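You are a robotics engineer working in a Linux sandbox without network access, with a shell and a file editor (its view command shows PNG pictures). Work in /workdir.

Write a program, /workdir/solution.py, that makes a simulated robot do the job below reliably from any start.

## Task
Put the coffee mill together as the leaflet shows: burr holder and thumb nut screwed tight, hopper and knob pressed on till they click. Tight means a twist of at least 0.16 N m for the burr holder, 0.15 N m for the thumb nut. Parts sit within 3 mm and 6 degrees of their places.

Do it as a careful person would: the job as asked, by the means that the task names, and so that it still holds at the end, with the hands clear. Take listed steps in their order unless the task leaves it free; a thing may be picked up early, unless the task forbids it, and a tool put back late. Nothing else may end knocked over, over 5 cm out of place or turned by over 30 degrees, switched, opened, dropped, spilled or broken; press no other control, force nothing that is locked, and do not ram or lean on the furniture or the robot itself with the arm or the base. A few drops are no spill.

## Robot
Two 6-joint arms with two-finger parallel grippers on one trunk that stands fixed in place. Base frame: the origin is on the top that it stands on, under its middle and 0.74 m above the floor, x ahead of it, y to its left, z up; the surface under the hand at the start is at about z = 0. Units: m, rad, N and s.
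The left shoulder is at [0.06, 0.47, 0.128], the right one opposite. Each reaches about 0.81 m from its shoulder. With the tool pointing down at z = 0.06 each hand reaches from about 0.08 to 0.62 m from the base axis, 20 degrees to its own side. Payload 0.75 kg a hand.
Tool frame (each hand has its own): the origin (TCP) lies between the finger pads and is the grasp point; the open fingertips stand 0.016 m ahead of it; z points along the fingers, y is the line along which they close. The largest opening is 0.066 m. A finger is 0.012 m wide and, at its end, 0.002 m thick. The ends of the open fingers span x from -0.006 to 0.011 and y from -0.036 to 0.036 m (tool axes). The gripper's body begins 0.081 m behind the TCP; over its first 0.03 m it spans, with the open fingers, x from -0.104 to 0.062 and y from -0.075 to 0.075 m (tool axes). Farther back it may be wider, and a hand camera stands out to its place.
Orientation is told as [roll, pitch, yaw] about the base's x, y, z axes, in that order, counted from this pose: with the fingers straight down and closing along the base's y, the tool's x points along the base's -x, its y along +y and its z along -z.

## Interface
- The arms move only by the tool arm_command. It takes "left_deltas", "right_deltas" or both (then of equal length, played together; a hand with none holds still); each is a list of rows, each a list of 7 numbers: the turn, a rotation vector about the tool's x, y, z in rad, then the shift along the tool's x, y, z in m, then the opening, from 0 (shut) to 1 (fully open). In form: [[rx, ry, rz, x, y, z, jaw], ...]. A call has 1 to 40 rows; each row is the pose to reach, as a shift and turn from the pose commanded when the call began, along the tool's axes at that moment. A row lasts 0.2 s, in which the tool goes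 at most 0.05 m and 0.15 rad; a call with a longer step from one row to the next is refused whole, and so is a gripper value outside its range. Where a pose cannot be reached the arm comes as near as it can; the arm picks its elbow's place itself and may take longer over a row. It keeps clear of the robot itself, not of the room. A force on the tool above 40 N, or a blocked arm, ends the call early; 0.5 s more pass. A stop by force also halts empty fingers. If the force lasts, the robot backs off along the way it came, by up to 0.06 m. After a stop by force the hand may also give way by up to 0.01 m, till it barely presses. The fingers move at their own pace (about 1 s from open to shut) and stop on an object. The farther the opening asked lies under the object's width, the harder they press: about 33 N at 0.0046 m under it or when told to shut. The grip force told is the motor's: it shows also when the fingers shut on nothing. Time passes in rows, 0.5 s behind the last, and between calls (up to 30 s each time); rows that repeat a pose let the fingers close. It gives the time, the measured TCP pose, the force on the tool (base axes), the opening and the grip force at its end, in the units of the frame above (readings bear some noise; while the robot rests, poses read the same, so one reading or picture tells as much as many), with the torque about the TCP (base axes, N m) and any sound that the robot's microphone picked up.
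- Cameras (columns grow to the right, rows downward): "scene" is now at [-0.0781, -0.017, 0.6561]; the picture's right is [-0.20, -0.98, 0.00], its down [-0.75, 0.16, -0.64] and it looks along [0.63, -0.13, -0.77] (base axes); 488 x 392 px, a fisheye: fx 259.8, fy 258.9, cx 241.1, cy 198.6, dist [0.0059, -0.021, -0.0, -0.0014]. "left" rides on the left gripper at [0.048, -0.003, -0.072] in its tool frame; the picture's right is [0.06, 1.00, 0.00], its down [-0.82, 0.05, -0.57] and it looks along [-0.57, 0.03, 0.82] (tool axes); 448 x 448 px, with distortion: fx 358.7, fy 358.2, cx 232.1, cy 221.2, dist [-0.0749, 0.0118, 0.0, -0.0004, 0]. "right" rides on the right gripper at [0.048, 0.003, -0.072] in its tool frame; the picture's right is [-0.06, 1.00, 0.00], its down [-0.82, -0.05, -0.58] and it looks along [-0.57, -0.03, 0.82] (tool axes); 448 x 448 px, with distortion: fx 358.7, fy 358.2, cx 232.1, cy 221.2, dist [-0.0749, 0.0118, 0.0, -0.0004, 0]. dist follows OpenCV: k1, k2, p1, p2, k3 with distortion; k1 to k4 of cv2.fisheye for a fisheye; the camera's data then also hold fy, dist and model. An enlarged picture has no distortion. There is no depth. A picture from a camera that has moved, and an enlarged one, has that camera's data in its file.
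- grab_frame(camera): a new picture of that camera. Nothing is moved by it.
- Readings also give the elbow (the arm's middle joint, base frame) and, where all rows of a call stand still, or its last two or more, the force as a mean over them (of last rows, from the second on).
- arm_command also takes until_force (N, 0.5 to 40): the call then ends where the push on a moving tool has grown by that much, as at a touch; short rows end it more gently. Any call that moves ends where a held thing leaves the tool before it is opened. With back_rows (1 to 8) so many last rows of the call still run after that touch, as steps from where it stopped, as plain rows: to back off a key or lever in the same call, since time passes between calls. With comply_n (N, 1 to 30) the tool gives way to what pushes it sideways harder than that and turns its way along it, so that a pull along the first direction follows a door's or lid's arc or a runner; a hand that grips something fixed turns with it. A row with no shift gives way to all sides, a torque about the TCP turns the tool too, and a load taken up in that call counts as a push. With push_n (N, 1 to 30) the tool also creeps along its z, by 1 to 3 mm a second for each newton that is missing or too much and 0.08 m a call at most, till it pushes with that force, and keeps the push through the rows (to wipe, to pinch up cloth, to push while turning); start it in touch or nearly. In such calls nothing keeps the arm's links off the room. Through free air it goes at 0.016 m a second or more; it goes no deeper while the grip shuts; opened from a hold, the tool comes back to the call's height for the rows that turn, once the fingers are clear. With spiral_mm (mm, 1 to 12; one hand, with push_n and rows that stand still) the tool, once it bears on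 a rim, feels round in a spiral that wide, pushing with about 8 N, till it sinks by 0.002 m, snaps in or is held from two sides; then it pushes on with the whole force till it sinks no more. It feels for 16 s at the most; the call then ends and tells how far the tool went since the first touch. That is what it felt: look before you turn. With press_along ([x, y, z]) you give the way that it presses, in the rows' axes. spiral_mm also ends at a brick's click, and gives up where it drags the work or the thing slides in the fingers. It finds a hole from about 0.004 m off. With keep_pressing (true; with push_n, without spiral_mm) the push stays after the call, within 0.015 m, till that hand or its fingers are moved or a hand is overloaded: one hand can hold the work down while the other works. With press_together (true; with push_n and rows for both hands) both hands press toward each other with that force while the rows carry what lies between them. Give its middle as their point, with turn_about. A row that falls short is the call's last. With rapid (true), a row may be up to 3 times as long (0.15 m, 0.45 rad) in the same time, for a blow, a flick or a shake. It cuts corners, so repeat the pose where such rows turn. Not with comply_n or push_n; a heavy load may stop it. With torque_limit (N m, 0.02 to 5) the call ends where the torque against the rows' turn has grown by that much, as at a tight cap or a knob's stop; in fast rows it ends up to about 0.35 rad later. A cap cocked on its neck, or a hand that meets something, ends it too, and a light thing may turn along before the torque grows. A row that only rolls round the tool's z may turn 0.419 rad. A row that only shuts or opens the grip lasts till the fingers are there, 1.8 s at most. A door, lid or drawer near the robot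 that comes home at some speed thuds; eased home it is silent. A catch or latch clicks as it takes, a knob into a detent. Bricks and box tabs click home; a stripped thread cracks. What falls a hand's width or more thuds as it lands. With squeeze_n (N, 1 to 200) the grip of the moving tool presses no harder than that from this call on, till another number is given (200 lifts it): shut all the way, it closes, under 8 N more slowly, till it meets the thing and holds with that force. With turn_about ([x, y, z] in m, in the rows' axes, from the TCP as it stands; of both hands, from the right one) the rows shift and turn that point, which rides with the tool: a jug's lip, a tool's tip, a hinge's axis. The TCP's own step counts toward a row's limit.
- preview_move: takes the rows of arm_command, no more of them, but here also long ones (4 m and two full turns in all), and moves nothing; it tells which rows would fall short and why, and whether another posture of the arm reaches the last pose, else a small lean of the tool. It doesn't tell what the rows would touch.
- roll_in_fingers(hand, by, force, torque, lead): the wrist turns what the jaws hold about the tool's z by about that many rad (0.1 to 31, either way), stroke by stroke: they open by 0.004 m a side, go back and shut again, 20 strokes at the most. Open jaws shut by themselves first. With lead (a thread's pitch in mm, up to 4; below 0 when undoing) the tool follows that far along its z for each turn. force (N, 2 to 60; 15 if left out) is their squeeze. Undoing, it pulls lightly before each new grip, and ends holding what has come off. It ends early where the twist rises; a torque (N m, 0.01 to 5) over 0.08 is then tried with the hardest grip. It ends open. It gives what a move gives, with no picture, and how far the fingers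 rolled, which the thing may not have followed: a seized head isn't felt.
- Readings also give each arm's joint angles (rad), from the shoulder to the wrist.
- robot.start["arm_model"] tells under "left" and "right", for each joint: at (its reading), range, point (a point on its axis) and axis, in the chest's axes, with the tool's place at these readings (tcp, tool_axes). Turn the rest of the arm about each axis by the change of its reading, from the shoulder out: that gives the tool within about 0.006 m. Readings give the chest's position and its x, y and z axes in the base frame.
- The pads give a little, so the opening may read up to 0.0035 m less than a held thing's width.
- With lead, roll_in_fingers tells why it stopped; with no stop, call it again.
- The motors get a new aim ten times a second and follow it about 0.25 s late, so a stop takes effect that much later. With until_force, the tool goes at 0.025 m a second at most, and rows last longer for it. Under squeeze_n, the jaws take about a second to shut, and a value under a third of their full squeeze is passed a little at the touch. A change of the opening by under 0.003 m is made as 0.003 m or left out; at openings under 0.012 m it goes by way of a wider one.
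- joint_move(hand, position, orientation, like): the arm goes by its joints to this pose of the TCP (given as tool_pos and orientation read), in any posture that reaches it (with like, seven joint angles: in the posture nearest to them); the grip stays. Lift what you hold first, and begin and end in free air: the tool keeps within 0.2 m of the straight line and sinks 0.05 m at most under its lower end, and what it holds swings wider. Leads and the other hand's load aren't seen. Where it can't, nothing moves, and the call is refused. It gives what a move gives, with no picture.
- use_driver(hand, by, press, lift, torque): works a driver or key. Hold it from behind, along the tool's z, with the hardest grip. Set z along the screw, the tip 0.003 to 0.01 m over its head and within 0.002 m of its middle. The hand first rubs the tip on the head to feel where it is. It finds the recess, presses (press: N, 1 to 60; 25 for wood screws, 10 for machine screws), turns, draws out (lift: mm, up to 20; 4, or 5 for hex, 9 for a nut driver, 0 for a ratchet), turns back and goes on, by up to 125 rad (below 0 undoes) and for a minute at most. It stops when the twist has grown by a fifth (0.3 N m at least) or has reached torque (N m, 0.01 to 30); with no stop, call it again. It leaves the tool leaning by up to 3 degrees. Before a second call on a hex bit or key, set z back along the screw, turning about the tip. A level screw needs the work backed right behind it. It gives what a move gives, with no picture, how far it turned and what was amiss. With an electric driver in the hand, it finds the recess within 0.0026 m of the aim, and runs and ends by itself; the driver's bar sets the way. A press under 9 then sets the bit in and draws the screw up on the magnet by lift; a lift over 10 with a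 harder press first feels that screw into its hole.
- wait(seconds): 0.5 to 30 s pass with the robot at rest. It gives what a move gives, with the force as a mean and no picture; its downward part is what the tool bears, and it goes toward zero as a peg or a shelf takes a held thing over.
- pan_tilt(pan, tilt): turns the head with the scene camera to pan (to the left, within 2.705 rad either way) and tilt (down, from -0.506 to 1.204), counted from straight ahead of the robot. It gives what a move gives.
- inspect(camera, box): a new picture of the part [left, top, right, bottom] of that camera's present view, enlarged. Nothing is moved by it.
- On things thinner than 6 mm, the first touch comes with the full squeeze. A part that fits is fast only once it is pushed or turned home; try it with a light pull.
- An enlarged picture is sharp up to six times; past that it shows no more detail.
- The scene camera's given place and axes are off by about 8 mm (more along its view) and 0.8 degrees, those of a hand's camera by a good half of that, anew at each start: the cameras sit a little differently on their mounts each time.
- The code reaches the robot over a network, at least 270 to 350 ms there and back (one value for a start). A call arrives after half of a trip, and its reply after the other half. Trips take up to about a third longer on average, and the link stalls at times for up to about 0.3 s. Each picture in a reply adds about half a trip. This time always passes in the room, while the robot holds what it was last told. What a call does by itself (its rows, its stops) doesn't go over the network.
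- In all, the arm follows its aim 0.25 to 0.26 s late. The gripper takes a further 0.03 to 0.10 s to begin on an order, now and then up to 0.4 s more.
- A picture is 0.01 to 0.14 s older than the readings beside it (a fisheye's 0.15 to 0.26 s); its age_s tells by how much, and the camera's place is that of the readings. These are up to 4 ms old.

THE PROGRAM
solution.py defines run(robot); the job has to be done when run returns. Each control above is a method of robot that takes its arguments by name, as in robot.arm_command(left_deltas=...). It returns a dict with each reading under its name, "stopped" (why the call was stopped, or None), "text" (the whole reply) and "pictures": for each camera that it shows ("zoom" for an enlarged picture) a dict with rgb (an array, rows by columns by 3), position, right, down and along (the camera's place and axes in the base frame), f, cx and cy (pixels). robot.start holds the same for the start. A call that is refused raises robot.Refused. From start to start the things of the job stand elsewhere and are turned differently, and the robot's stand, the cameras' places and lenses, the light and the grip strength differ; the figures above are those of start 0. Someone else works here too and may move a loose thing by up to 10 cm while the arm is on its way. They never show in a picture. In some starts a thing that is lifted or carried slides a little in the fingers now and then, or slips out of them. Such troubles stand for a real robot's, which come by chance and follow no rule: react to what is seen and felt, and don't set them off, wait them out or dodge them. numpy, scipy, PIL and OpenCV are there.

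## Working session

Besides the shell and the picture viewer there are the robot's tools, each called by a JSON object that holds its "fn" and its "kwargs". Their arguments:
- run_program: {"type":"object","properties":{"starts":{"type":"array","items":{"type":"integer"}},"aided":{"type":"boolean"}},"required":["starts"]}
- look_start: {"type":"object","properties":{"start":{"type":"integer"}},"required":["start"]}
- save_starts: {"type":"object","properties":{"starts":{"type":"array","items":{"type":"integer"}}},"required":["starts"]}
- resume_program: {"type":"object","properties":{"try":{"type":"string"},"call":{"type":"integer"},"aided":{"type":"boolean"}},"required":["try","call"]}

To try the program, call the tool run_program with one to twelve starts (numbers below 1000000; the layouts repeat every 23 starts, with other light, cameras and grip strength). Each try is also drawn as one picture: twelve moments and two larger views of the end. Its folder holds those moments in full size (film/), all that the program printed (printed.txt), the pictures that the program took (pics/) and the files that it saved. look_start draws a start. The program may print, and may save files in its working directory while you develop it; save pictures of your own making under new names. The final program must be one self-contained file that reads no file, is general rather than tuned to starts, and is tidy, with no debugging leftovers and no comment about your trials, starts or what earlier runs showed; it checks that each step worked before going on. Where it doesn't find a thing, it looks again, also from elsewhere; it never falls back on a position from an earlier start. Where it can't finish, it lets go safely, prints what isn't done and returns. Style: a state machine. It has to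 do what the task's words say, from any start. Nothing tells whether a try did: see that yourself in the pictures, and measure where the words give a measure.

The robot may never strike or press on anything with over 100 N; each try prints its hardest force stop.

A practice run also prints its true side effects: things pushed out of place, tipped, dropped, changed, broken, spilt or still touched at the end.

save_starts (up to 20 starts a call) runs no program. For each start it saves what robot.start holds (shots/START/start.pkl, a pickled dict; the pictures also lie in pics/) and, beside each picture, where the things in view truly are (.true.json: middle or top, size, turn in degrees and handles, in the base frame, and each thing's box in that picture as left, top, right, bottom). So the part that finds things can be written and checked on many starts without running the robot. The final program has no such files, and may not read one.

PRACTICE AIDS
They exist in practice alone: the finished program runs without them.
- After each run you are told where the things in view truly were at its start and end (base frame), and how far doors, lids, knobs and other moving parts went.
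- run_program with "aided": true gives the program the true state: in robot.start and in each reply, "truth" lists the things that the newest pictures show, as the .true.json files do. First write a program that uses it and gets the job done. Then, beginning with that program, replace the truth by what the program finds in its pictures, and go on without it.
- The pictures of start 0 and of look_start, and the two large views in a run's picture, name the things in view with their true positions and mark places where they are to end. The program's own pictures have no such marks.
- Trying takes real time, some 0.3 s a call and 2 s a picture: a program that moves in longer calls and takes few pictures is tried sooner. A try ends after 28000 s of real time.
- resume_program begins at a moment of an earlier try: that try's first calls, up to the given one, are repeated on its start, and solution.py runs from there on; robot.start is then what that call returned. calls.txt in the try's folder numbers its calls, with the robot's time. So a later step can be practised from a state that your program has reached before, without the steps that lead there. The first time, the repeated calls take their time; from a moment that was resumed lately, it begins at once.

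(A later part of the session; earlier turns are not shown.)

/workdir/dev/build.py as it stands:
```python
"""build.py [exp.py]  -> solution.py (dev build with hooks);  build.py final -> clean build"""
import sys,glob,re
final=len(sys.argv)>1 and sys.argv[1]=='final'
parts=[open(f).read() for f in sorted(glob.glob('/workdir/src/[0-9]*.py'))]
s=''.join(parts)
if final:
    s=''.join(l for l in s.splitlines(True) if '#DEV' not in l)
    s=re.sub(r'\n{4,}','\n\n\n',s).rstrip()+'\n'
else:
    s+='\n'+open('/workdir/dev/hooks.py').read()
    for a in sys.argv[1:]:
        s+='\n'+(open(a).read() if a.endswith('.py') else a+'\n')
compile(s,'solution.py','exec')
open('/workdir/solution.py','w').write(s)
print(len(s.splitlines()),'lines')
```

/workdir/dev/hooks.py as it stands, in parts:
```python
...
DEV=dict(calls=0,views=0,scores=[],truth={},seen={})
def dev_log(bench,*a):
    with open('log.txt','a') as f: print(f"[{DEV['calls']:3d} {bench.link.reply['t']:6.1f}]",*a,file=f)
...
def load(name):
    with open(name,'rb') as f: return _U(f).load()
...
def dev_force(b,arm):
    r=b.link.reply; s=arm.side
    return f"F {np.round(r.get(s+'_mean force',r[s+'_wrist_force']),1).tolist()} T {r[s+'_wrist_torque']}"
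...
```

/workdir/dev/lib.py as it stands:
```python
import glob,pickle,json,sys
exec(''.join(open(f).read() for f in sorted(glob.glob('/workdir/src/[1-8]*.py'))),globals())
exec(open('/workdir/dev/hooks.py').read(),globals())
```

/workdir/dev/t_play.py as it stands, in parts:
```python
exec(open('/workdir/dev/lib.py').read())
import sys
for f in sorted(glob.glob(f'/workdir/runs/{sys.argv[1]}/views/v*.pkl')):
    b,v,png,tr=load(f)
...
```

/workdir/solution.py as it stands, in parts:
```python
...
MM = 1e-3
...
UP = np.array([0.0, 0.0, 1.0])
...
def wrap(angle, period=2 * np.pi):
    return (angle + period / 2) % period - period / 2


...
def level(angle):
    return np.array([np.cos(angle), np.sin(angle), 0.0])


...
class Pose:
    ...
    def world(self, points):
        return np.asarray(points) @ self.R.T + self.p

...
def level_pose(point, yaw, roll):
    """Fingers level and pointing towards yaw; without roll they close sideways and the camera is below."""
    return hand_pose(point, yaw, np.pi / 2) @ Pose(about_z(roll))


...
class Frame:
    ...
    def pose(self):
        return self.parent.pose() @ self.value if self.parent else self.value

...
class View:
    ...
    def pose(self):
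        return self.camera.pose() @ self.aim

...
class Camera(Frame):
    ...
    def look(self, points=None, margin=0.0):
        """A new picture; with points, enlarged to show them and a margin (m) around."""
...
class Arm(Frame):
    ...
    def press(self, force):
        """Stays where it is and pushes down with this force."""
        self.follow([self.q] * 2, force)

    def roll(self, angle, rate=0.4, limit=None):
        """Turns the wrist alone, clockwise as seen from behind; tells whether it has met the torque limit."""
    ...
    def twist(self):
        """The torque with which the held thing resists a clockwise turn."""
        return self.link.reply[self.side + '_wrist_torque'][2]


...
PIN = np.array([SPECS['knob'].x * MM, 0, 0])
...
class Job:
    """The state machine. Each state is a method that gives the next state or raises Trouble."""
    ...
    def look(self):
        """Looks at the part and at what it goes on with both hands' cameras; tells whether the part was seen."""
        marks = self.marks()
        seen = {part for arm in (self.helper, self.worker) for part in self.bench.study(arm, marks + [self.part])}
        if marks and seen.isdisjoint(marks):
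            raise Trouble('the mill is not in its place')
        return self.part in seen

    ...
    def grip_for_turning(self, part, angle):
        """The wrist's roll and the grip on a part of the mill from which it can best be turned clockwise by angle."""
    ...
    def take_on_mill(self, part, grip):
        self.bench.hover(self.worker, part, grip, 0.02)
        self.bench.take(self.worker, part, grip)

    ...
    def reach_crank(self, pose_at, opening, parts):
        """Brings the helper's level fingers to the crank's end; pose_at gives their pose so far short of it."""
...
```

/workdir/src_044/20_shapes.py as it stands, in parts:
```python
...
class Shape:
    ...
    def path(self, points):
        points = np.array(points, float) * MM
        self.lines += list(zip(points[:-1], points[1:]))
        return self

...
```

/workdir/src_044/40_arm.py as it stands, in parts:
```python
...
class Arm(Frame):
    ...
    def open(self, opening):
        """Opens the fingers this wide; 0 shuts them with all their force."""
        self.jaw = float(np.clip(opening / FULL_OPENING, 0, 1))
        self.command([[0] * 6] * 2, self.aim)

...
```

```bash
cd /workdir; head -3 runs/043_start2/calls.txt; tail -2 runs/043_start2/calls.txt; ls runs/043_start2 | grep -i "nut\|knob"; awk '/STATE FASTEN nut/,/STATE PREPARE knob/' runs/043_start2/log.txt | cut -c1-190 | tail -42; grep -h "tighten" runs/041*/log.txt | cut -c1-120
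```

```text
1 0.9 s joint_move
2 2.0 s joint_move
3 6.4 s arm_command
597 1283.4 s arm_command
598 1288.1 s arm_command
cp_0351_PREPARE_nut.pkl
cp_0364_PICK_nut.pkl
cp_0373_INSERT_nut.pkl
cp_0392_CHECK_nut.pkl
cp_0394_FASTEN_nut.pkl
cp_0526_CHECK_nut.pkl
cp_0528_PREPARE_knob.pkl
cp_0544_PICK_knob.pkl
cp_0553_INSERT_knob.pkl
cp_0571_CHECK_knob.pkl
cp_0573_FASTEN_knob.pkl
cp_0589_CHECK_knob.pkl
[460  959.1]     v180_r hopper:0.97 crank:0.77
[461  959.1]     v181_l hopper:0.91 crank:0.71 nut:0.91
[461  959.1] regrip [-0.9, -0.2, 71.8] lean [-0.6, -1.5] yaw 112.6
[464  966.4] miss grip left [-0.05 -0.53 -0.09] [-0.18  0.11  0.01] F [-1.0, 1.3, -1.5] T [-0.11, -0.06, -0.02]
[465  968.1] width nut 0.0228 28.1
[468  986.0] stroke False 1.84 5.54 F [0.2, 1.5, -1.0] T [-0.11, -0.09, 0.05]
[473  994.3]     v182_r hopper:0.95 crank:0.79
[474  994.3]     v183_l hopper:0.92 crank:0.79 nut:0.85
[474  994.3] regrip [-1.0, -0.2, 70.9] lean [0.3, -1.3] yaw 154.9
[475  998.1] miss grip left [ 0.65 -0.13 -0.11] [ 0.13 -0.12  0.3 ] F [0.7, -2.0, 0.4] T [0.0, -0.04, -0.03]
[476  999.8] width nut 0.0224 28.3
[479 1017.9] stroke False 0.87 5.6 F [1.0, -1.5, 1.8] T [0.0, -0.02, 0.05]
[484 1026.2]     v184_r hopper:1.00 crank:0.58/129 | hopper:0.97 crank:0.77 gain 0.09!
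[485 1026.2]     v185_l hopper:0.95 crank:0.73 nut:0.84
[485 1026.2] regrip [-1.1, -0.1, 70.0] lean [0.3, -0.9] yaw -166.1
[486 1032.3] miss grip left [-0.12  0.13 -0.04] [0.07 0.06 0.05] F [-0.3, -2.4, 0.0] T [0.13, 0.0, 0.03]
[487 1033.9] width nut 0.0228 27.4
[490 1054.0] stroke False -0.03 5.56 F [1.1, 0.9, 0.9] T [-0.08, -0.09, 0.16]
[495 1062.2]     v186_r hopper:0.94 crank:0.58/128 | hopper:0.94 crank:0.84 gain 0.15!
[496 1062.2]     v187_l hopper:0.93 crank:0.74 nut:0.83
[496 1062.2] regrip [-1.0, -0.2, 69.8] lean [0.6, -0.9] yaw -124.8
[497 1068.3] miss grip left [ 0.32  0.3  -0.21] [-0.04  0.02 -0.04] F [-0.6, 2.5, -0.6] T [-0.06, -0.04, 0.0]
[498 1069.7] width nut 0.0224 27.8
[500] stopped: stopped in row 7 (left hand): the torque grew by the amount asked; the commanded pose is now the measured one heard: None
[501 1075.5] stroke True -0.25 0.33 F [-0.8, 2.3, 0.0] T [-0.13, -0.05, 0.02]
[503 1085.4] tighten False 0.583 F [-0.2, -2.7, 3.6] T [0.16, 0.15, 0.24]
[507 1090.4]     v188_r hopper:0.97 crank:0.80
[508 1090.4]     v189_l hopper:0.90 crank:0.71 nut:0.88
[508 1090.4] regrip [-1.0, -0.1, 69.6] lean [-0.4, -0.9] yaw -178.1
[511 1097.7] miss grip left [-0.31 -0.37 -0.66] [0.06 0.07 0.  ] F [1.0, -5.5, 2.0] T [0.13, 0.05, -0.01]
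[512 1099.1] width nut 0.0228 28.4
[514] stopped: stopped in row 7 (left hand): the torque grew by the amount asked; the commanded pose is now the measured one heard: None
[515 1105.0] stroke True -0.36 0.36 F [0.5, 2.0, -1.2] T [-0.07, -0.06, -0.01]
[517] stopped: stopped in row 7 (left hand): the torque grew by the amount asked; the commanded pose is now the measured one heard: None
[518 1110.4] tighten True 0.094 F [-0.6, 3.6, -0.3] T [-0.14, -0.07, 0.04]
[523 1120.5] travel right 1 5.0 [278.6, -209.6, 200.0] lean [36.8, 43.9] yaw -130.0
[525 1127.5] travel right 1 5.0 [118.9, -163.6, 156.1] lean [7.0, 32.1] yaw -102.3
[526 1130.9] STATE CHECK nut left cpu 112
[527 1130.9]     v190_r hopper:0.92 crank:0.71 nut:0.99
[528 1130.9]     v191_l hopper:0.95 crank:0.87 nut:0.83
[528 1130.9] SEATING nut True [-1.2, -0.4, 70.1] lean [-1.0, -0.4] yaw 152.0
[528 1130.9] STATE PREPARE knob left cpu 114
[130  290.9] tighten True 0.016 F [0.3, 1.9, 0.8] T [-0.12, -0.05, 0.03]
[548 1142.1] tighten False 0.58 F [1.5, 0.0, -0.5] T [-0.02, 0.1, 0.22]
[563 1169.5] tighten True 0.067 F [-1.4, 3.2, -2.1] T [-0.14, -0.07, 0.05]
[145  335.5] tighten True 0.014 F [-1.5, 3.0, -0.4] T [-0.15, -0.08, -0.04]
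[546 1184.8] tighten False 0.579 F [1.2, -3.8, 3.3] T [0.13, 0.13, 0.27]
[559 1209.3] tighten True 0.319 F [-1.4, 4.4, 0.0] T [-0.08, -0.07, 0.06]
[132  316.6] tighten True 0.049 F [-0.7, 1.8, -0.1] T [-0.13, -0.09, -0.02]
[511 1177.7] tighten True 0.562 F [-0.7, 2.5, 0.5] T [-0.09, -0.08, 0.01]
[144  327.7] tighten True 0.038 F [0.9, -3.2, 0.0] T [0.15, -0.02, -0.01]
[624 1277.1] tighten False 0.583 F [0.7, 0.9, -0.9] T [-0.09, -0.07, 0.22]
[639 1301.9] tighten True 0.098 F [-1.4, 4.4, 0.4] T [-0.16, -0.05, 0.05]
[128  306.4] tighten True 0.041 F [-1.6, 2.9, 0.0] T [-0.07, -0.05, 0.01]
[510 1123.4] tighten False 0.585 F [1.8, -5.3, 4.0] T [0.07, 0.01, 0.24]
[525 1148.9] tighten True 0.072 F [-1.2, 2.4, -0.1] T [-0.07, -0.08, 0.01]
[136  311.2] tighten True 0.044 F [-0.4, -1.1, -0.5] T [-0.02, -0.01, -0.01]
[524 1137.7] tighten False 0.578 F [-0.6, -2.7, 3.0] T [0.09, 0.09, 0.24]
[539 1167.8] tighten True 0.424 F [-0.2, -2.1, -0.3] T [0.01, -0.02, 0.06]
[145  317.9] tighten True 0.04 F [-0.2, -1.0, 0.0] T [0.01, -0.02, -0.03]
[553 1162.6] tighten True 0.559 F [-1.3, 3.6, -1.3] T [-0.17, -0.05, 0.05]
[125  289.9] tighten True 0.054 F [-0.5, 2.3, 0.5] T [-0.08, -0.05, 0.03]
[537 1141.4] tighten True 0.057 F [-0.7, 3.1, -0.1] T [0.01, -0.04, 0.06]
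[231  654.6] tighten True 0.024 F [-0.6, -1.3, -0.8] T [-0.03, -0.06, 0.0]
[643 1592.8] tighten True 0.581 F [1.5, -4.5, 0.8] T [0.16, 0.12, 0.28]
[126  290.6] tighten True 0.021 F [-0.7, -2.0, 0.0] T [-0.09, -0.03, 0.01]
[485 1069.2] tighten True 0.441 F [-1.7, 1.2, -0.1] T [-0.03, -0.06, 0.02]
[129  306.3] tighten True 0.046 F [-1.6, 2.5, -0.2] T [-0.11, -0.05, 0.03]
[499 1091.7] tighten False 0.58 F [0.2, 3.9, -0.4] T [-0.07, 0.05, 0.17]
[513 1118.4] tighten True 0.111 F [-1.3, 1.7, -0.7] T [-0.07, -0.11, 0.02]
[121  274.6] tighten True 0.044 F [-0.1, -1.1, -0.2] T [-0.05, -0.04, -0.01]
[509 1035.7] tighten False 0.582 F [0.7, -4.7, 5.0] T [0.12, 0.07, 0.22]
[524 1060.7] tighten True 0.08 F [0.7, -1.7, -0.7] T [0.03, -0.05, 0.03]
```

```bash
cd /workdir; cat > dev/x_nut.py <<'EOF'
def _probe(self):
    bench,arm,part=self.bench,self.worker,self.part
    crank=self.parts['crank']
    def beside_disc(short):
        out = crank.pose().yaw
        return level_pose(crank.pose().world(PIN + 8 * MM * UP) + short * level(out), out + np.pi, 0)
    self.reach_crank(beside_disc, 36 * MM, [self.parts['hopper'], crank])
    self.take_on_mill(part, self.grip_for_turning(part, -3.4)[1])
    arm.press(2)
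    def note(tag):
        T=arm.twist(); F=dev_force(bench,arm)
        self.helper.camera.look()
        t=DEV['truth']; c,s,n=(t[k]['yaw'] for k in('crank','spindle','nut'))
        dev_log(bench,'PROBE',tag,f"rolled {np.degrees(arm.rolled):.1f} T {T:.2f} crank {c:.0f} c-s {wrap(c-s,90):.0f} n-s {wrap(n-s,360):.0f} w {arm.width*1000:.1f} jar {t['jar']['yaw']:.0f} {t['jar']['centre']} nut {t['nut']['centre']} cz {t['crank']['centre'][2]} tilt {t['crank']['tilt']}",F)
    note('start')
    for k in range(20):
        arm.roll(-0.04,0.02); note('ccw')
    for k in range(26):
        arm.roll(-0.1,0.03); note('ccw')
    for k in range(26):
        arm.roll(0.1,0.03); note('cw')
    for k in range(36):
        arm.roll(0.04,0.02); note('cw')
        if arm.twist()>0.42: break
    raise StopIteration
Job.check=_probe
EOF
python3 dev/build.py dev/x_nut.py "DEV['resume']=('043_start2',526,'CHECK')"
```

```text
2097 lines
```

{"fn": "resume_program", "kwargs": {"try": "043_start2", "call": 526, "aided": true}}

```text
start 2: the program crashed; ended at 1294 s after 98 calls; force stops 0; side effects: none; picture: runs/045_start2/film.png
truly, at the start (base frame, m): coffee mill jar middle [0.295, -0.132, 0.036], turned 67.0 degrees; mill spindle middle [0.403, -0.272, 0.045], turned 73.0 degrees; ring burr middle [0.372, 0.181, 0.015], turned 142.0 degrees; mill crank middle [0.305, -0.294, 0.017], turned -103.0 degrees; burr holder middle [0.323, 0.071, 0.019], turned 112.0 degrees; mill hopper middle [0.373, -0.357, 0.029], turned 73.0 degrees; thumb nut middle [0.407, 0.102, 0.013], turned 112.0 degrees; crank knob middle [0.286, 0.153, 0.021], turned 112.0 degrees; dish tray middle [0.346, 0.125, 0.006], turned -68.0 degrees; dish tray middle [0.345, -0.306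, 0.006], turned -107.0 degrees; leaflet middle [0.592, -0.2, 0.133], turned -86.0 degrees
truly, at the end (base frame, m): coffee mill jar middle [0.161, 0.003, 0.036], turned 6.0 degrees; mill spindle middle [0.161, 0.002, 0.118], turned 60.0 degrees; ring burr middle [0.161, 0.003, 0.087], turned 141.0 degrees; mill crank middle [0.144, -0.036, 0.146], turned -114.0 degrees; burr holder middle [0.161, 0.003, 0.074], turned -38.0 degrees; mill hopper middle [0.161, 0.003, 0.102], turned 63.0 degrees; thumb nut middle [0.16, 0.001, 0.156], turned 36.0 degrees; crank knob middle [0.286, 0.153, 0.021], turned 112.0 degrees; dish tray middle [0.346, 0.125, 0.006], turned -68.0 degrees; dish tray middle [0.345, -0.306, 0.006], turned -107.0 degrees
check: the nut has left the left hand
Traceback (most recent call last):
  File "solution.py", line 2067, in run
    try: (resume(robot,*DEV['resume']) if 'resume' in DEV else Job(robot)).run()
         ~~~~~~~~~~~~~~~~~~~~~~~~~~~~~~~~~~~~~~~~~~~~~~~~~~~~~~~~~~~~~~~~~~~~~^^
  File "solution.py", line 1518, in run
    self.state = getattr(self, self.state.name.lower())()
                 ~~~~~~~~~~~~~~~~~~~~~~~~~~~~~~~~~~~~~~^^
  File "solution.py", line 2077, in _probe
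    self.take_on_mill(part, self.grip_for_turning(part, -3.4)[1])
    ~~~~~~~~~~~~~~~~~^^^^^^^^^^^^^^^^^^^^^^^^^^^^^^^^^^^^^^^^^^^^
  File "solution.py", line 1836, in take_on_mill
    self.bench.take(self.worker, part, grip)
    ~~~~~~~~~~~~~~~^^^^^^^^^^^^^^^^^^^^^^^^^
  File "solution.py", line 1268, in take
    if not self.study(arm, [part]):
           ~~~~~~~~~~^^^^^^^^^^^^^
  File "solution.py", line 1094, in study
    seen = self.confirm(view, parts)
  File "solution.py", line 1050, in confirm
    parts = [part for part in parts if len(view.edges(part)[0]) > 45 or view.share_shown(part) > 0.7]
                                           ~~~~~~~~~~^^^^^^
  File "solution.py", line 424, in edges
    points, tangents = body.shape.outline(eye, spacing * np.linalg.norm(eye) / self.focal[0])
                       ^^^^^^^^^^^^^^^^^^
AttributeError: 'NoneType' object has no attribute 'outline'
```

```bash
cd /workdir; grep -v "^\[.*\]     v" runs/045_start2/log.txt | cut -c1-220
```

```text
[526 1130.9] STATE CHECK nut left cpu 1
[526 1130.9] travel right 1 5.0 [233.6, -263.2, 220.0] lean [21.1, 25.2] yaw -130.0
[528 1137.7] travel right 1 5.0 [106.5, -130.6, 140.8] lean [22.8, 52.6] yaw -113.5
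[537 1155.4] miss level right [ 0.63  0.35 -0.11] [-0.06  0.27 -0.13] F [0.0, -0.2, -2.2] T [0.1, -0.03, -0.01]
[537 1155.4] travel left 1 3.1 [162.2, -1.8, 200.1] lean [0.0, 0.0] yaw 10.9
[546 1174.7] miss grip left [ 0.    0.26 -0.56] [-0.08 -0.15  0.35] F [-0.2, 2.1, -1.8] T [-0.1, -0.04, 0.0]
[547 1176.4] width nut 0.0224 28.1
[549 1178.2] PROBE start rolled 98.4 T 0.03 crank -115 c-s 6 n-s -24 w 22.4 jar 1 [0.164, 0.001, 0.036] nut [0.163, -0.001, 0.156] cz 0.147 tilt 2 F [0.6, -2.5, 2.7] T [0.11, 0.08, 0.03]
[551 1180.4] PROBE ccw rolled 96.4 T -0.03 crank -113 c-s 6 n-s -24 w 22.4 jar 1 [0.164, 0.001, 0.036] nut [0.163, -0.001, 0.155] cz 0.147 tilt 1 F [0.4, -1.2, 4.6] T [0.07, 0.07, -0.03]
[553 1182.5] PROBE ccw rolled 94.3 T 0.00 crank -111 c-s 6 n-s -24 w 22.4 jar 1 [0.164, 0.001, 0.036] nut [0.163, -0.001, 0.155] cz 0.147 tilt 1 F [1.4, -1.8, 5.9] T [0.08, 0.1, 0.0]
[555 1184.7] PROBE ccw rolled 92.3 T -0.09 crank -109 c-s 6 n-s -24 w 22.4 jar 1 [0.164, 0.001, 0.036] nut [0.162, -0.001, 0.155] cz 0.146 tilt 1 F [0.8, -1.5, 1.1] T [0.0, 0.04, -0.09]
[557 1186.8] PROBE ccw rolled 90.3 T -0.25 crank -107 c-s 6 n-s -24 w 22.4 jar 1 [0.163, 0.001, 0.036] nut [0.162, -0.001, 0.155] cz 0.146 tilt 1 F [-0.7, -0.4, 4.9] T [0.03, -0.02, -0.25]
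[559 1189.2] PROBE ccw rolled 88.4 T -0.28 crank -106 c-s 6 n-s -23 w 22.4 jar 1 [0.163, 0.001, 0.036] nut [0.161, -0.001, 0.155] cz 0.147 tilt 1 F [-1.7, 2.4, 1.3] T [0.02, -0.04, -0.28]
[561 1191.3] PROBE ccw rolled 86.3 T -0.35 crank -105 c-s 5 n-s -24 w 22.4 jar 2 [0.162, 0.001, 0.036] nut [0.16, -0.001, 0.156] cz 0.147 tilt 2 F [-2.4, 3.9, 2.1] T [0.0, -0.07, -0.35]
[563 1193.6] PROBE ccw rolled 83.9 T -0.32 crank -104 c-s 6 n-s -24 w 22.4 jar 3 [0.162, 0.001, 0.037] nut [0.159, -0.001, 0.156] cz 0.147 tilt 2 F [-3.1, 4.9, 1.2] T [-0.08, -0.08, -0.32]
[565 1195.7] PROBE ccw rolled 81.4 T -0.30 crank -103 c-s 6 n-s -24 w 22.8 jar 3 [0.162, 0.001, 0.037] nut [0.158, -0.001, 0.156] cz 0.147 tilt 2 F [-1.4, 3.1, 0.4] T [0.0, 0.05, -0.3]
[567 1197.8] PROBE ccw rolled 79.3 T -0.30 crank -103 c-s 6 n-s -24 w 22.8 jar 4 [0.161, 0.001, 0.037] nut [0.158, -0.001, 0.156] cz 0.147 tilt 2 F [-2.2, 5.3, -0.5] T [-0.1, -0.06, -0.3]
[569 1200.0] PROBE ccw rolled 76.7 T -0.26 crank -103 c-s 6 n-s -24 w 22.8 jar 4 [0.161, 0.001, 0.037] nut [0.157, -0.001, 0.156] cz 0.147 tilt 2 F [-2.6, 4.5, -0.4] T [-0.09, -0.02, -0.26]
[571 1202.1] PROBE ccw rolled 74.4 T -0.23 crank -103 c-s 6 n-s -24 w 22.8 jar 4 [0.161, 0.001, 0.037] nut [0.158, -0.002, 0.156] cz 0.147 tilt 2 F [-2.4, 4.0, 1.8] T [-0.08, -0.03, -0.23]
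[573 1204.3] PROBE ccw rolled 71.8 T -0.16 crank -105 c-s 6 n-s -24 w 22.4 jar 4 [0.162, 0.001, 0.037] nut [0.159, -0.002, 0.156] cz 0.147 tilt 2 F [-2.0, 5.0, 0.7] T [-0.09, -0.02, -0.16]
[575 1206.5] PROBE ccw rolled 69.8 T -0.24 crank -105 c-s 5 n-s -24 w 22.4 jar 4 [0.161, 0.001, 0.037] nut [0.158, -0.002, 0.156] cz 0.147 tilt 2 F [-0.9, -0.4, 5.5] T [0.22, 0.06, -0.24]
[577 1208.7] PROBE ccw rolled 67.2 T -0.19 crank -105 c-s 6 n-s -24 w 22.4 jar 4 [0.161, 0.001, 0.037] nut [0.159, -0.002, 0.156] cz 0.147 tilt 2 F [0.3, -0.9, 4.7] T [0.29, 0.02, -0.19]
[579 1210.8] PROBE ccw rolled 65.2 T -0.21 crank -105 c-s 6 n-s -24 w 22.4 jar 4 [0.161, 0.001, 0.037] nut [0.159, -0.002, 0.156] cz 0.147 tilt 2 F [-1.2, 3.3, 3.8] T [-0.07, 0.03, -0.21]
[581 1212.9] PROBE ccw rolled 62.9 T -0.21 crank -105 c-s 5 n-s -24 w 22.4 jar 4 [0.161, 0.001, 0.037] nut [0.158, -0.002, 0.156] cz 0.147 tilt 2 F [-0.4, -2.2, 5.5] T [0.25, 0.01, -0.21]
[583 1215.0] PROBE ccw rolled 60.8 T -0.23 crank -104 c-s 6 n-s -24 w 22.0 jar 4 [0.161, 0.001, 0.037] nut [0.158, -0.003, 0.156] cz 0.147 tilt 2 F [-1.2, -0.5, 6.2] T [0.21, 0.02, -0.23]
[585 1217.3] PROBE ccw rolled 58.6 T -0.22 crank -104 c-s 6 n-s -24 w 22.0 jar 5 [0.161, 0.001, 0.037] nut [0.158, -0.003, 0.156] cz 0.147 tilt 2 F [0.2, 0.9, 4.5] T [0.21, 0.0, -0.22]
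[587 1219.4] PROBE ccw rolled 56.2 T -0.24 crank -104 c-s 6 n-s -24 w 22.4 jar 5 [0.161, 0.001, 0.037] nut [0.158, -0.003, 0.156] cz 0.147 tilt 2 F [-0.4, 3.3, 3.8] T [-0.08, -0.04, -0.24]
[589 1221.7] PROBE ccw rolled 53.9 T -0.24 crank -104 c-s 5 n-s -24 w 22.0 jar 5 [0.161, 0.001, 0.037] nut [0.157, -0.003, 0.156] cz 0.147 tilt 2 F [-2.6, 6.6, -1.0] T [-0.13, -0.06, -0.24]
[591 1224.1] PROBE ccw rolled 48.6 T -0.34 crank -103 c-s 6 n-s -24 w 21.7 jar 6 [0.16, 0.001, 0.037] nut [0.157, -0.004, 0.156] cz 0.146 tilt 3 F [-3.1, 6.8, 0.5] T [-0.04, -0.05, -0.34]
[593 1226.4] PROBE ccw rolled 42.4 T -0.19 crank -103 c-s 6 n-s -24 w 21.3 jar 7 [0.16, 0.001, 0.037] nut [0.157, -0.005, 0.156] cz 0.146 tilt 3 F [-2.6, 5.1, -0.7] T [-0.13, 0.02, -0.19]
[595 1228.7] PROBE ccw rolled 36.4 T -0.23 crank -105 c-s 6 n-s -24 w 20.5 jar 7 [0.16, 0.0, 0.038] nut [0.158, -0.007, 0.156] cz 0.146 tilt 4 F [-2.1, 6.7, 1.1] T [-0.07, -0.02, -0.23]
[597 1231.1] PROBE ccw rolled 31.6 T -0.46 crank -101 c-s 6 n-s -24 w 20.5 jar 9 [0.159, 0.001, 0.038] nut [0.155, -0.008, 0.157] cz 0.146 tilt 4 F [-2.1, 2.8, 5.2] T [-0.05, 0.03, -0.46]
[599 1233.5] PROBE ccw rolled 24.5 T -0.14 crank -106 c-s 6 n-s -24 w 19.0 jar 10 [0.159, 0.0, 0.038] nut [0.158, -0.01, 0.157] cz 0.146 tilt 5 F [-1.7, 2.9, 2.9] T [-0.02, 0.11, -0.14]
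[601 1236.0] PROBE ccw rolled 18.7 T -0.10 crank -108 c-s 5 n-s -25 w 17.5 jar 9 [0.16, 0.0, 0.038] nut [0.159, -0.012, 0.157] cz 0.145 tilt 5 F [-0.9, 2.5, 3.0] T [-0.05, 0.05, -0.1]
[602] stopped: stopped in row 3 (left hand): the held thing left the tool; the commanded pose is now the measured one heard: None
[603 1238.6] TROUBLE the nut has left the left hand
[603 1238.6] STATE RECOVER nut left cpu 6
[607 1246.7] travel right 1 5.0 [278.6, -209.6, 200.0] lean [36.8, 43.9] yaw -130.0
[609 1254.4] travel right 6 -2.1 [119.3, -163.5, 156.1] lean [7.0, 32.1] yaw -102.3
[611 1260.0] STATE CHECK nut left cpu 9
[611 1260.0] travel right 6 -0.2 [233.6, -263.2, 220.0] lean [21.1, 25.2] yaw -130.0
[613 1271.0] travel right 1 5.0 [102.0, -126.9, 139.9] lean [24.5, 51.8] yaw -115.4
[621 1285.4] miss level right [-0.33  0.12  0.01] [ 0.15  0.12 -0.11] F [0.2, 0.0, -0.7] T [0.0, 0.0, -0.02]
[621 1285.4] travel left 1 6.5 [162.3, -2.3, 200.2] lean [0.0, -0.0] yaw 7.5
```

```bash
cd /workdir
python3 - <<'EOF'
s=open('/workdir/dev/x_nut.py').read()
i=s.index("    for k in range(20):"); j=s.index("    raise StopIteration")
s=s[:i]+'''    try:
        for k in range(30):
            arm.roll(0.025,0.0125); note('cw')
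    except Trouble: pass
'''+s[j:]
s=s.replace("-3.4)[1]","2)[1]")
open('/workdir/dev/x_nut2.py','w').write(s)
EOF
python3 dev/build.py dev/x_nut2.py "DEV['resume']=('043_start2',526,'CHECK')"
```

```text
2092 lines
```

{"fn": "resume_program", "kwargs": {"try": "043_start2", "call": 526, "aided": true}}

```text
start 2: the program ran to its end; ended at 1240 s after 83 calls; force stops 0; side effects: mill crank is still touched; mill nut is still touched; picture: runs/046_start2/film.png
truly, at the start (base frame, m): coffee mill jar middle [0.295, -0.132, 0.036], turned 67.0 degrees; mill spindle middle [0.403, -0.272, 0.045], turned 73.0 degrees; ring burr middle [0.372, 0.181, 0.015], turned 142.0 degrees; mill crank middle [0.305, -0.294, 0.017], turned -103.0 degrees; burr holder middle [0.323, 0.071, 0.019], turned 112.0 degrees; mill hopper middle [0.373, -0.357, 0.029], turned 73.0 degrees; thumb nut middle [0.407, 0.102, 0.013], turned 112.0 degrees; crank knob middle [0.286, 0.153, 0.021], turned 112.0 degrees; dish tray middle [0.346, 0.125, 0.006], turned -68.0 degrees; dish tray middle [0.345, -0.306, 0.006], turned -107.0 degrees; leaflet middle [0.592, -0.2, 0.133], turned -86.0 degrees
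truly, at the end (base frame, m): coffee mill jar middle [0.166, -0.001, 0.036], turned -1.0 degrees; mill spindle middle [0.167, -0.003, 0.118], turned 46.0 degrees; ring burr middle [0.166, -0.002, 0.088], turned 134.0 degrees; mill crank middle [0.142, -0.036, 0.147], turned -128.0 degrees; burr holder middle [0.166, -0.002, 0.074], turned -45.0 degrees; mill hopper middle [0.166, -0.002, 0.102], turned 55.0 degrees; thumb nut middle [0.167, -0.004, 0.155], turned 22.0 degrees; crank knob middle [0.286, 0.153, 0.021], turned 112.0 degrees; dish tray middle [0.346, 0.125, 0.006], turned -68.0 degrees; dish tray middle [0.345, -0.306, 0.006], turned -107.0 degrees
```

```bash
cd /workdir; grep -v "^\[.*\]     v" runs/046_start2/log.txt | cut -c1-220
```

```text
[526 1130.9] STATE CHECK nut left cpu 0
[526 1130.9] travel right 1 5.0 [233.6, -263.2, 220.0] lean [21.1, 25.2] yaw -130.0
[528 1137.7] travel right 1 5.0 [106.5, -130.6, 140.8] lean [22.8, 52.6] yaw -113.5
[536 1152.9] miss level right [ 0.61 -0.53  0.03] [-0.29 -0.01 -0.19] F [1.0, -0.5, -1.1] T [0.12, -0.06, 0.03]
[536 1152.9] travel left 1 3.3 [161.9, -2.1, 200.1] lean [-0.0, -0.0] yaw 160.8
[546 1171.1] miss grip left [-0.01  0.38  0.18] [ 0.2  -0.03 -0.01] F [0.4, -0.7, 0.9] T [0.15, 0.07, -0.01]
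[547 1172.8] width nut 0.0228 28.1
[549 1174.6] PROBE start rolled -53.5 T 0.01 crank -116 c-s 6 n-s -24 w 22.4 jar 1 [0.164, 0.001, 0.036] nut [0.163, 0.0, 0.156] cz 0.147 tilt 1 F [-0.5, 2.6, -0.1] T [-0.05, 0.0, 0.01]
[551 1176.8] PROBE cw rolled -52.4 T 0.00 crank -117 c-s 6 n-s -24 w 22.4 jar 1 [0.164, 0.001, 0.036] nut [0.163, 0.0, 0.156] cz 0.147 tilt 1 F [-0.6, 1.7, 0.0] T [-0.07, 0.04, 0.0]
[553 1178.9] PROBE cw rolled -51.0 T 0.01 crank -118 c-s 6 n-s -24 w 22.4 jar 1 [0.164, 0.001, 0.036] nut [0.163, 0.0, 0.156] cz 0.147 tilt 1 F [0.0, 1.4, 0.5] T [-0.06, 0.04, 0.01]
[555 1181.2] PROBE cw rolled -49.5 T 0.03 crank -120 c-s 6 n-s -24 w 22.4 jar 1 [0.164, 0.001, 0.036] nut [0.163, 0.0, 0.156] cz 0.147 tilt 1 F [-0.4, 3.3, -0.8] T [-0.1, 0.01, 0.03]
[557 1183.3] PROBE cw rolled -48.1 T 0.02 crank -121 c-s 6 n-s -24 w 22.4 jar 1 [0.164, 0.001, 0.036] nut [0.163, 0.0, 0.155] cz 0.147 tilt 1 F [-0.5, -0.8, 2.1] T [-0.06, 0.01, 0.02]
[559 1185.4] PROBE cw rolled -46.9 T 0.09 crank -122 c-s 6 n-s -24 w 22.4 jar 1 [0.164, 0.001, 0.036] nut [0.163, 0.0, 0.155] cz 0.147 tilt 1 F [-0.8, 0.8, 0.2] T [-0.06, 0.04, 0.09]
[561 1187.5] PROBE cw rolled -45.6 T 0.08 crank -122 c-s 6 n-s -24 w 22.4 jar 1 [0.164, 0.001, 0.036] nut [0.163, 0.0, 0.155] cz 0.147 tilt 1 F [0.1, 1.2, 0.2] T [-0.06, 0.0, 0.08]
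[563 1189.7] PROBE cw rolled -44.0 T 0.09 crank -122 c-s 6 n-s -25 w 22.4 jar 1 [0.164, 0.001, 0.036] nut [0.163, 0.0, 0.155] cz 0.147 tilt 1 F [-1.4, 4.1, 0.0] T [-0.15, -0.1, 0.09]
[565 1191.8] PROBE cw rolled -43.0 T 0.15 crank -123 c-s 6 n-s -24 w 22.4 jar 1 [0.164, 0.001, 0.036] nut [0.163, 0.0, 0.155] cz 0.147 tilt 1 F [0.3, 0.5, -0.5] T [-0.01, 0.03, 0.15]
[567 1194.1] PROBE cw rolled -41.6 T 0.18 crank -123 c-s 6 n-s -24 w 22.4 jar 1 [0.164, 0.001, 0.036] nut [0.163, 0.0, 0.155] cz 0.147 tilt 1 F [1.1, -0.2, -0.1] T [0.03, 0.03, 0.18]
[569 1196.2] PROBE cw rolled -40.2 T 0.15 crank -123 c-s 6 n-s -24 w 22.4 jar 1 [0.164, 0.001, 0.036] nut [0.164, 0.0, 0.155] cz 0.147 tilt 1 F [0.9, -1.8, 0.4] T [0.0, 0.06, 0.15]
[571 1198.4] PROBE cw rolled -39.1 T 0.25 crank -124 c-s 6 n-s -24 w 22.4 jar 1 [0.164, 0.001, 0.036] nut [0.164, 0.0, 0.155] cz 0.147 tilt 0 F [0.1, -0.2, -0.8] T [0.02, 0.03, 0.25]
[573 1200.6] PROBE cw rolled -37.8 T 0.26 crank -124 c-s 6 n-s -24 w 22.4 jar 1 [0.164, 0.001, 0.036] nut [0.164, 0.0, 0.155] cz 0.147 tilt 0 F [0.4, -2.0, 0.9] T [0.07, 0.06, 0.26]
[575 1202.8] PROBE cw rolled -36.5 T 0.26 crank -124 c-s 6 n-s -25 w 22.4 jar 0 [0.164, 0.001, 0.036] nut [0.164, 0.0, 0.155] cz 0.147 tilt 0 F [1.1, -1.1, 0.9] T [0.06, 0.07, 0.26]
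[577 1205.0] PROBE cw rolled -34.8 T 0.31 crank -125 c-s 6 n-s -24 w 22.4 jar 0 [0.164, 0.0, 0.036] nut [0.165, -0.001, 0.155] cz 0.147 tilt 0 F [1.2, -2.0, 0.6] T [0.08, 0.06, 0.31]
[579 1207.2] PROBE cw rolled -33.3 T 0.32 crank -125 c-s 6 n-s -24 w 22.4 jar 0 [0.164, 0.0, 0.036] nut [0.165, -0.001, 0.155] cz 0.147 tilt 0 F [2.3, -6.8, 4.4] T [0.12, 0.09, 0.32]
[581 1209.3] PROBE cw rolled -31.9 T 0.31 crank -126 c-s 6 n-s -24 w 22.4 jar 0 [0.164, 0.0, 0.036] nut [0.165, -0.001, 0.155] cz 0.147 tilt 0 F [1.2, -4.2, 3.2] T [0.11, 0.01, 0.31]
[583 1211.5] PROBE cw rolled -30.6 T 0.32 crank -126 c-s 6 n-s -24 w 22.4 jar 0 [0.164, 0.0, 0.036] nut [0.165, -0.001, 0.155] cz 0.147 tilt 0 F [1.3, -2.1, 1.3] T [0.08, 0.08, 0.32]
[585 1213.7] PROBE cw rolled -29.0 T 0.27 crank -126 c-s 6 n-s -24 w 22.4 jar 0 [0.165, 0.0, 0.036] nut [0.166, -0.002, 0.155] cz 0.147 tilt 1 F [0.5, -4.4, 5.5] T [0.1, 0.07, 0.27]
[587 1215.8] PROBE cw rolled -27.6 T 0.28 crank -126 c-s 6 n-s -25 w 22.4 jar 0 [0.165, 0.0, 0.036] nut [0.166, -0.002, 0.155] cz 0.147 tilt 1 F [1.7, -3.3, 2.7] T [0.0, -0.1, 0.28]
[589 1218.0] PROBE cw rolled -26.4 T 0.26 crank -127 c-s 6 n-s -24 w 22.4 jar -1 [0.165, 0.0, 0.036] nut [0.166, -0.002, 0.155] cz 0.147 tilt 1 F [1.2, -6.8, 5.9] T [0.12, 0.05, 0.26]
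[591 1220.2] PROBE cw rolled -25.0 T 0.25 crank -127 c-s 6 n-s -24 w 22.8 jar -1 [0.165, 0.0, 0.036] nut [0.166, -0.002, 0.155] cz 0.147 tilt 1 F [1.2, -2.8, 3.3] T [0.08, 0.07, 0.25]
[593 1222.3] PROBE cw rolled -23.1 T 0.28 crank -127 c-s 6 n-s -24 w 22.8 jar -1 [0.165, 0.0, 0.036] nut [0.166, -0.002, 0.155] cz 0.147 tilt 1 F [1.6, -6.4, 7.0] T [0.13, 0.07, 0.28]
[595 1224.5] PROBE cw rolled -22.0 T 0.26 crank -127 c-s 6 n-s -24 w 22.8 jar -1 [0.165, -0.001, 0.036] nut [0.167, -0.002, 0.155] cz 0.147 tilt 1 F [1.2, -6.1, 6.4] T [0.14, 0.02, 0.26]
[597 1226.6] PROBE cw rolled -20.3 T 0.20 crank -127 c-s 6 n-s -24 w 22.4 jar -1 [0.165, -0.001, 0.036] nut [0.167, -0.003, 0.155] cz 0.147 tilt 1 F [2.2, -1.9, 2.3] T [0.04, 0.08, 0.2]
[599 1228.8] PROBE cw rolled -18.8 T 0.16 crank -127 c-s 6 n-s -24 w 22.4 jar 0 [0.165, -0.001, 0.036] nut [0.167, -0.003, 0.155] cz 0.147 tilt 1 F [0.7, -0.8, 1.5] T [-0.01, 0.01, 0.16]
[601 1231.0] PROBE cw rolled -17.5 T 0.28 crank -127 c-s 6 n-s -24 w 22.4 jar -1 [0.165, -0.001, 0.036] nut [0.167, -0.003, 0.155] cz 0.147 tilt 1 F [1.0, -3.0, 3.1] T [0.08, 0.06, 0.28]
[603 1233.2] PROBE cw rolled -15.9 T 0.14 crank -127 c-s 6 n-s -24 w 22.0 jar -1 [0.166, -0.001, 0.036] nut [0.167, -0.003, 0.155] cz 0.147 tilt 1 F [0.6, 0.3, 0.4] T [0.03, 0.08, 0.14]
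[605 1235.4] PROBE cw rolled -14.1 T 0.15 crank -127 c-s 6 n-s -24 w 22.0 jar -1 [0.166, -0.001, 0.036] nut [0.167, -0.003, 0.155] cz 0.147 tilt 1 F [-0.5, 2.9, 0.0] T [-0.14, -0.13, 0.15]
[607 1237.5] PROBE cw rolled -13.1 T 0.20 crank -127 c-s 6 n-s -25 w 22.0 jar -1 [0.166, -0.001, 0.036] nut [0.167, -0.003, 0.155] cz 0.147 tilt 1 F [1.4, -2.6, 2.1] T [0.01, 0.03, 0.2]
[609 1239.7] PROBE cw rolled -11.6 T 0.15 crank -128 c-s 6 n-s -24 w 22.0 jar -1 [0.166, -0.001, 0.036] nut [0.167, -0.004, 0.155] cz 0.147 tilt 1 F [0.8, 1.1, -1.2] T [-0.09, -0.14, 0.15]
```

```bash
cd /workdir; cat > dev/t_nut.py <<'EOF'
exec(open('/workdir/dev/lib.py').read())
for d in sorted(glob.glob('/workdir/runs/0[2-4]*')):
    fs=[f for f in sorted(glob.glob(d+'/views/v*.pkl')) if 'nut' in os.path.basename(f)]
    out=[]
    for f in fs:
        try: b,v,png,tr=load(f)
        except Exception as e: continue
        if 'nut' in tr and 'spindle' in tr and np.hypot(*(np.subtract(tr['nut']['centre'],tr['spindle']['centre'])[:2]))<0.004 and tr['nut']['centre'][2]<0.164:
            x=(int(wrap(tr['nut']['yaw']-tr['spindle']['yaw'],360)),int(round(tr['nut']['centre'][2]*1000)))
            if not out or abs(out[-1][0]-x[0])>1: out.append(x)
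    if out: print(os.path.basename(d),out)
EOF
python3 dev/t_nut.py; cat runs/041_start122/printed.txt | head
```

```text
028_start0 [(-26, 161), (23, 161), (69, 161), (112, 160), (156, 158), (-159, 157), (-119, 156), (-71, 155), (-114, 156)]
028_start13 [(60, 162), (108, 161), (149, 160), (-166, 159), (-125, 158), (-81, 157), (-35, 156), (11, 156), (4, 156), (-25, 156)]
028_start2 [(58, 162), (103, 161), (150, 160), (-170, 159), (-126, 158), (-83, 157), (-36, 156), (9, 155), (-24, 155)]
029_start23 [(-15, 162), (31, 161), (78, 160), (121, 159), (166, 158), (-152, 157), (-107, 156), (-57, 156), (-85, 155)]
029_start24 [(-57, 161), (-7, 161), (38, 160), (79, 159), (121, 158), (161, 157), (-153, 156), (-104, 155), (-132, 155), (-144, 155)]
029_start25 [(80, 161), (126, 161), (177, 160), (-138, 159), (-72, 158), (-26, 157), (16, 156), (64, 155), (-16, 156)]
029_start26 [(57, 163), (102, 161), (151, 160), (-168, 159), (-119, 158), (-80, 157), (-35, 156), (9, 156), (-23, 155)]
029_start28 [(70, 163), (67, 162), (115, 161), (164, 160), (-154, 159), (-108, 158), (-66, 157), (-20, 156), (26, 156), (-10, 156), (-25, 156)]
029_start30 [(-5, 162), (47, 161), (97, 160), (142, 159), (-179, 158), (-136, 157), (-91, 156), (-35, 156), (-84, 155), (-97, 155)]
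029_start32 [(6, 163), (57, 161), (109, 160), (151, 159), (-162, 158), (-121, 157), (-76, 156), (-26, 155), (-84, 156)]
029_start33 [(-32, 162), (18, 161), (61, 160), (119, 159), (158, 158), (-159, 157), (-115, 156), (-70, 155), (-115, 155)]
029_start34 [(-44, 161), (0, 161), (49, 160), (107, 159), (109, 159)]
029_start45 [(26, 162)]
030_start26 [(127, 161), (176, 161), (-138, 160), (-95, 159), (-51, 158), (-3, 157), (44, 156), (89, 156), (44, 155), (35, 156)]
030_start27 [(58, 162), (106, 161), (154, 160), (-161, 159), (-120, 158), (-78, 157), (-31, 156), (15, 155), (-24, 156)]
030_start29 [(-144, 161), (-91, 160), (-42, 160), (4, 159), (49, 158), (96, 157), (143, 156), (-169, 156), (132, 155), (126, 155)]
030_start31 [(-43, 162), (3, 161), (51, 160), (91, 159), (134, 158), (178, 157), (-135, 156), (-87, 155), (-114, 156)]
030_start34 [(63, 162), (110, 161), (160, 160), (-154, 159), (-107, 158), (-61, 157), (-13, 156), (33, 156), (-24, 156)]
030_start35 [(39, 163), (88, 161), (137, 160), (-174, 159), (-124, 158), (-81, 157), (-33, 156), (12, 155), (-51, 156)]
030_start36 [(58, 162), (108, 161), (159, 160), (-157, 159), (-114, 158), (-68, 157), (-20, 156), (31, 155), (-24, 155)]
030_start37 [(-79, 162), (-32, 161), (16, 160), (60, 159), (103, 158), (147, 157), (-171, 156), (-115, 156), (-158, 155), (-175, 155)]
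030_start38 [(-74, 162), (-27, 161), (20, 160), (64, 159), (108, 158), (150, 157), (-166, 156), (-117, 156), (-144, 156)]
030_start39 [(63, 162), (112, 161), (155, 160), (-160, 159), (-120, 158), (-70, 157), (-22, 156), (27, 156), (-7, 155), (-24, 155)]
030_start40 [(74, 162), (124, 161), (173, 160), (-142, 159), (-98, 158), (-54, 157), (-8, 156), (39, 156), (6, 156)]
030_start45 [(-103, 161), (-54, 161), (-5, 160), (40, 159), (84, 158), (126, 157), (171, 156), (-139, 156), (-174, 156)]
037_start10 [(-42, 162), (5, 161), (54, 160), (99, 159), (146, 158), (-170, 157), (-124, 156), (-78, 156), (-114, 156)]
037_start11 [(60, 162), (111, 161), (160, 160), (-154, 159), (-108, 158), (-63, 157), (-19, 156), (29, 156), (-24, 156)]
037_start12 [(140, 162), (-175, 161), (-127, 160), (-85, 159), (-39, 158), (7, 157), (55, 156), (104, 156), (66, 156)]
037_start7 [(-41, 162), (6, 161), (52, 160), (95, 159), (140, 158), (-177, 157), (-131, 156), (-86, 156), (-115, 155)]
043_start2 [(68, 162), (117, 161), (159, 160), (-158, 159), (-117, 158), (-72, 157), (-28, 156), (19, 156), (-25, 156)]
045_start2 [(-24, 156)]
046_start2 [(-24, 156)]
The mill is put together.
```

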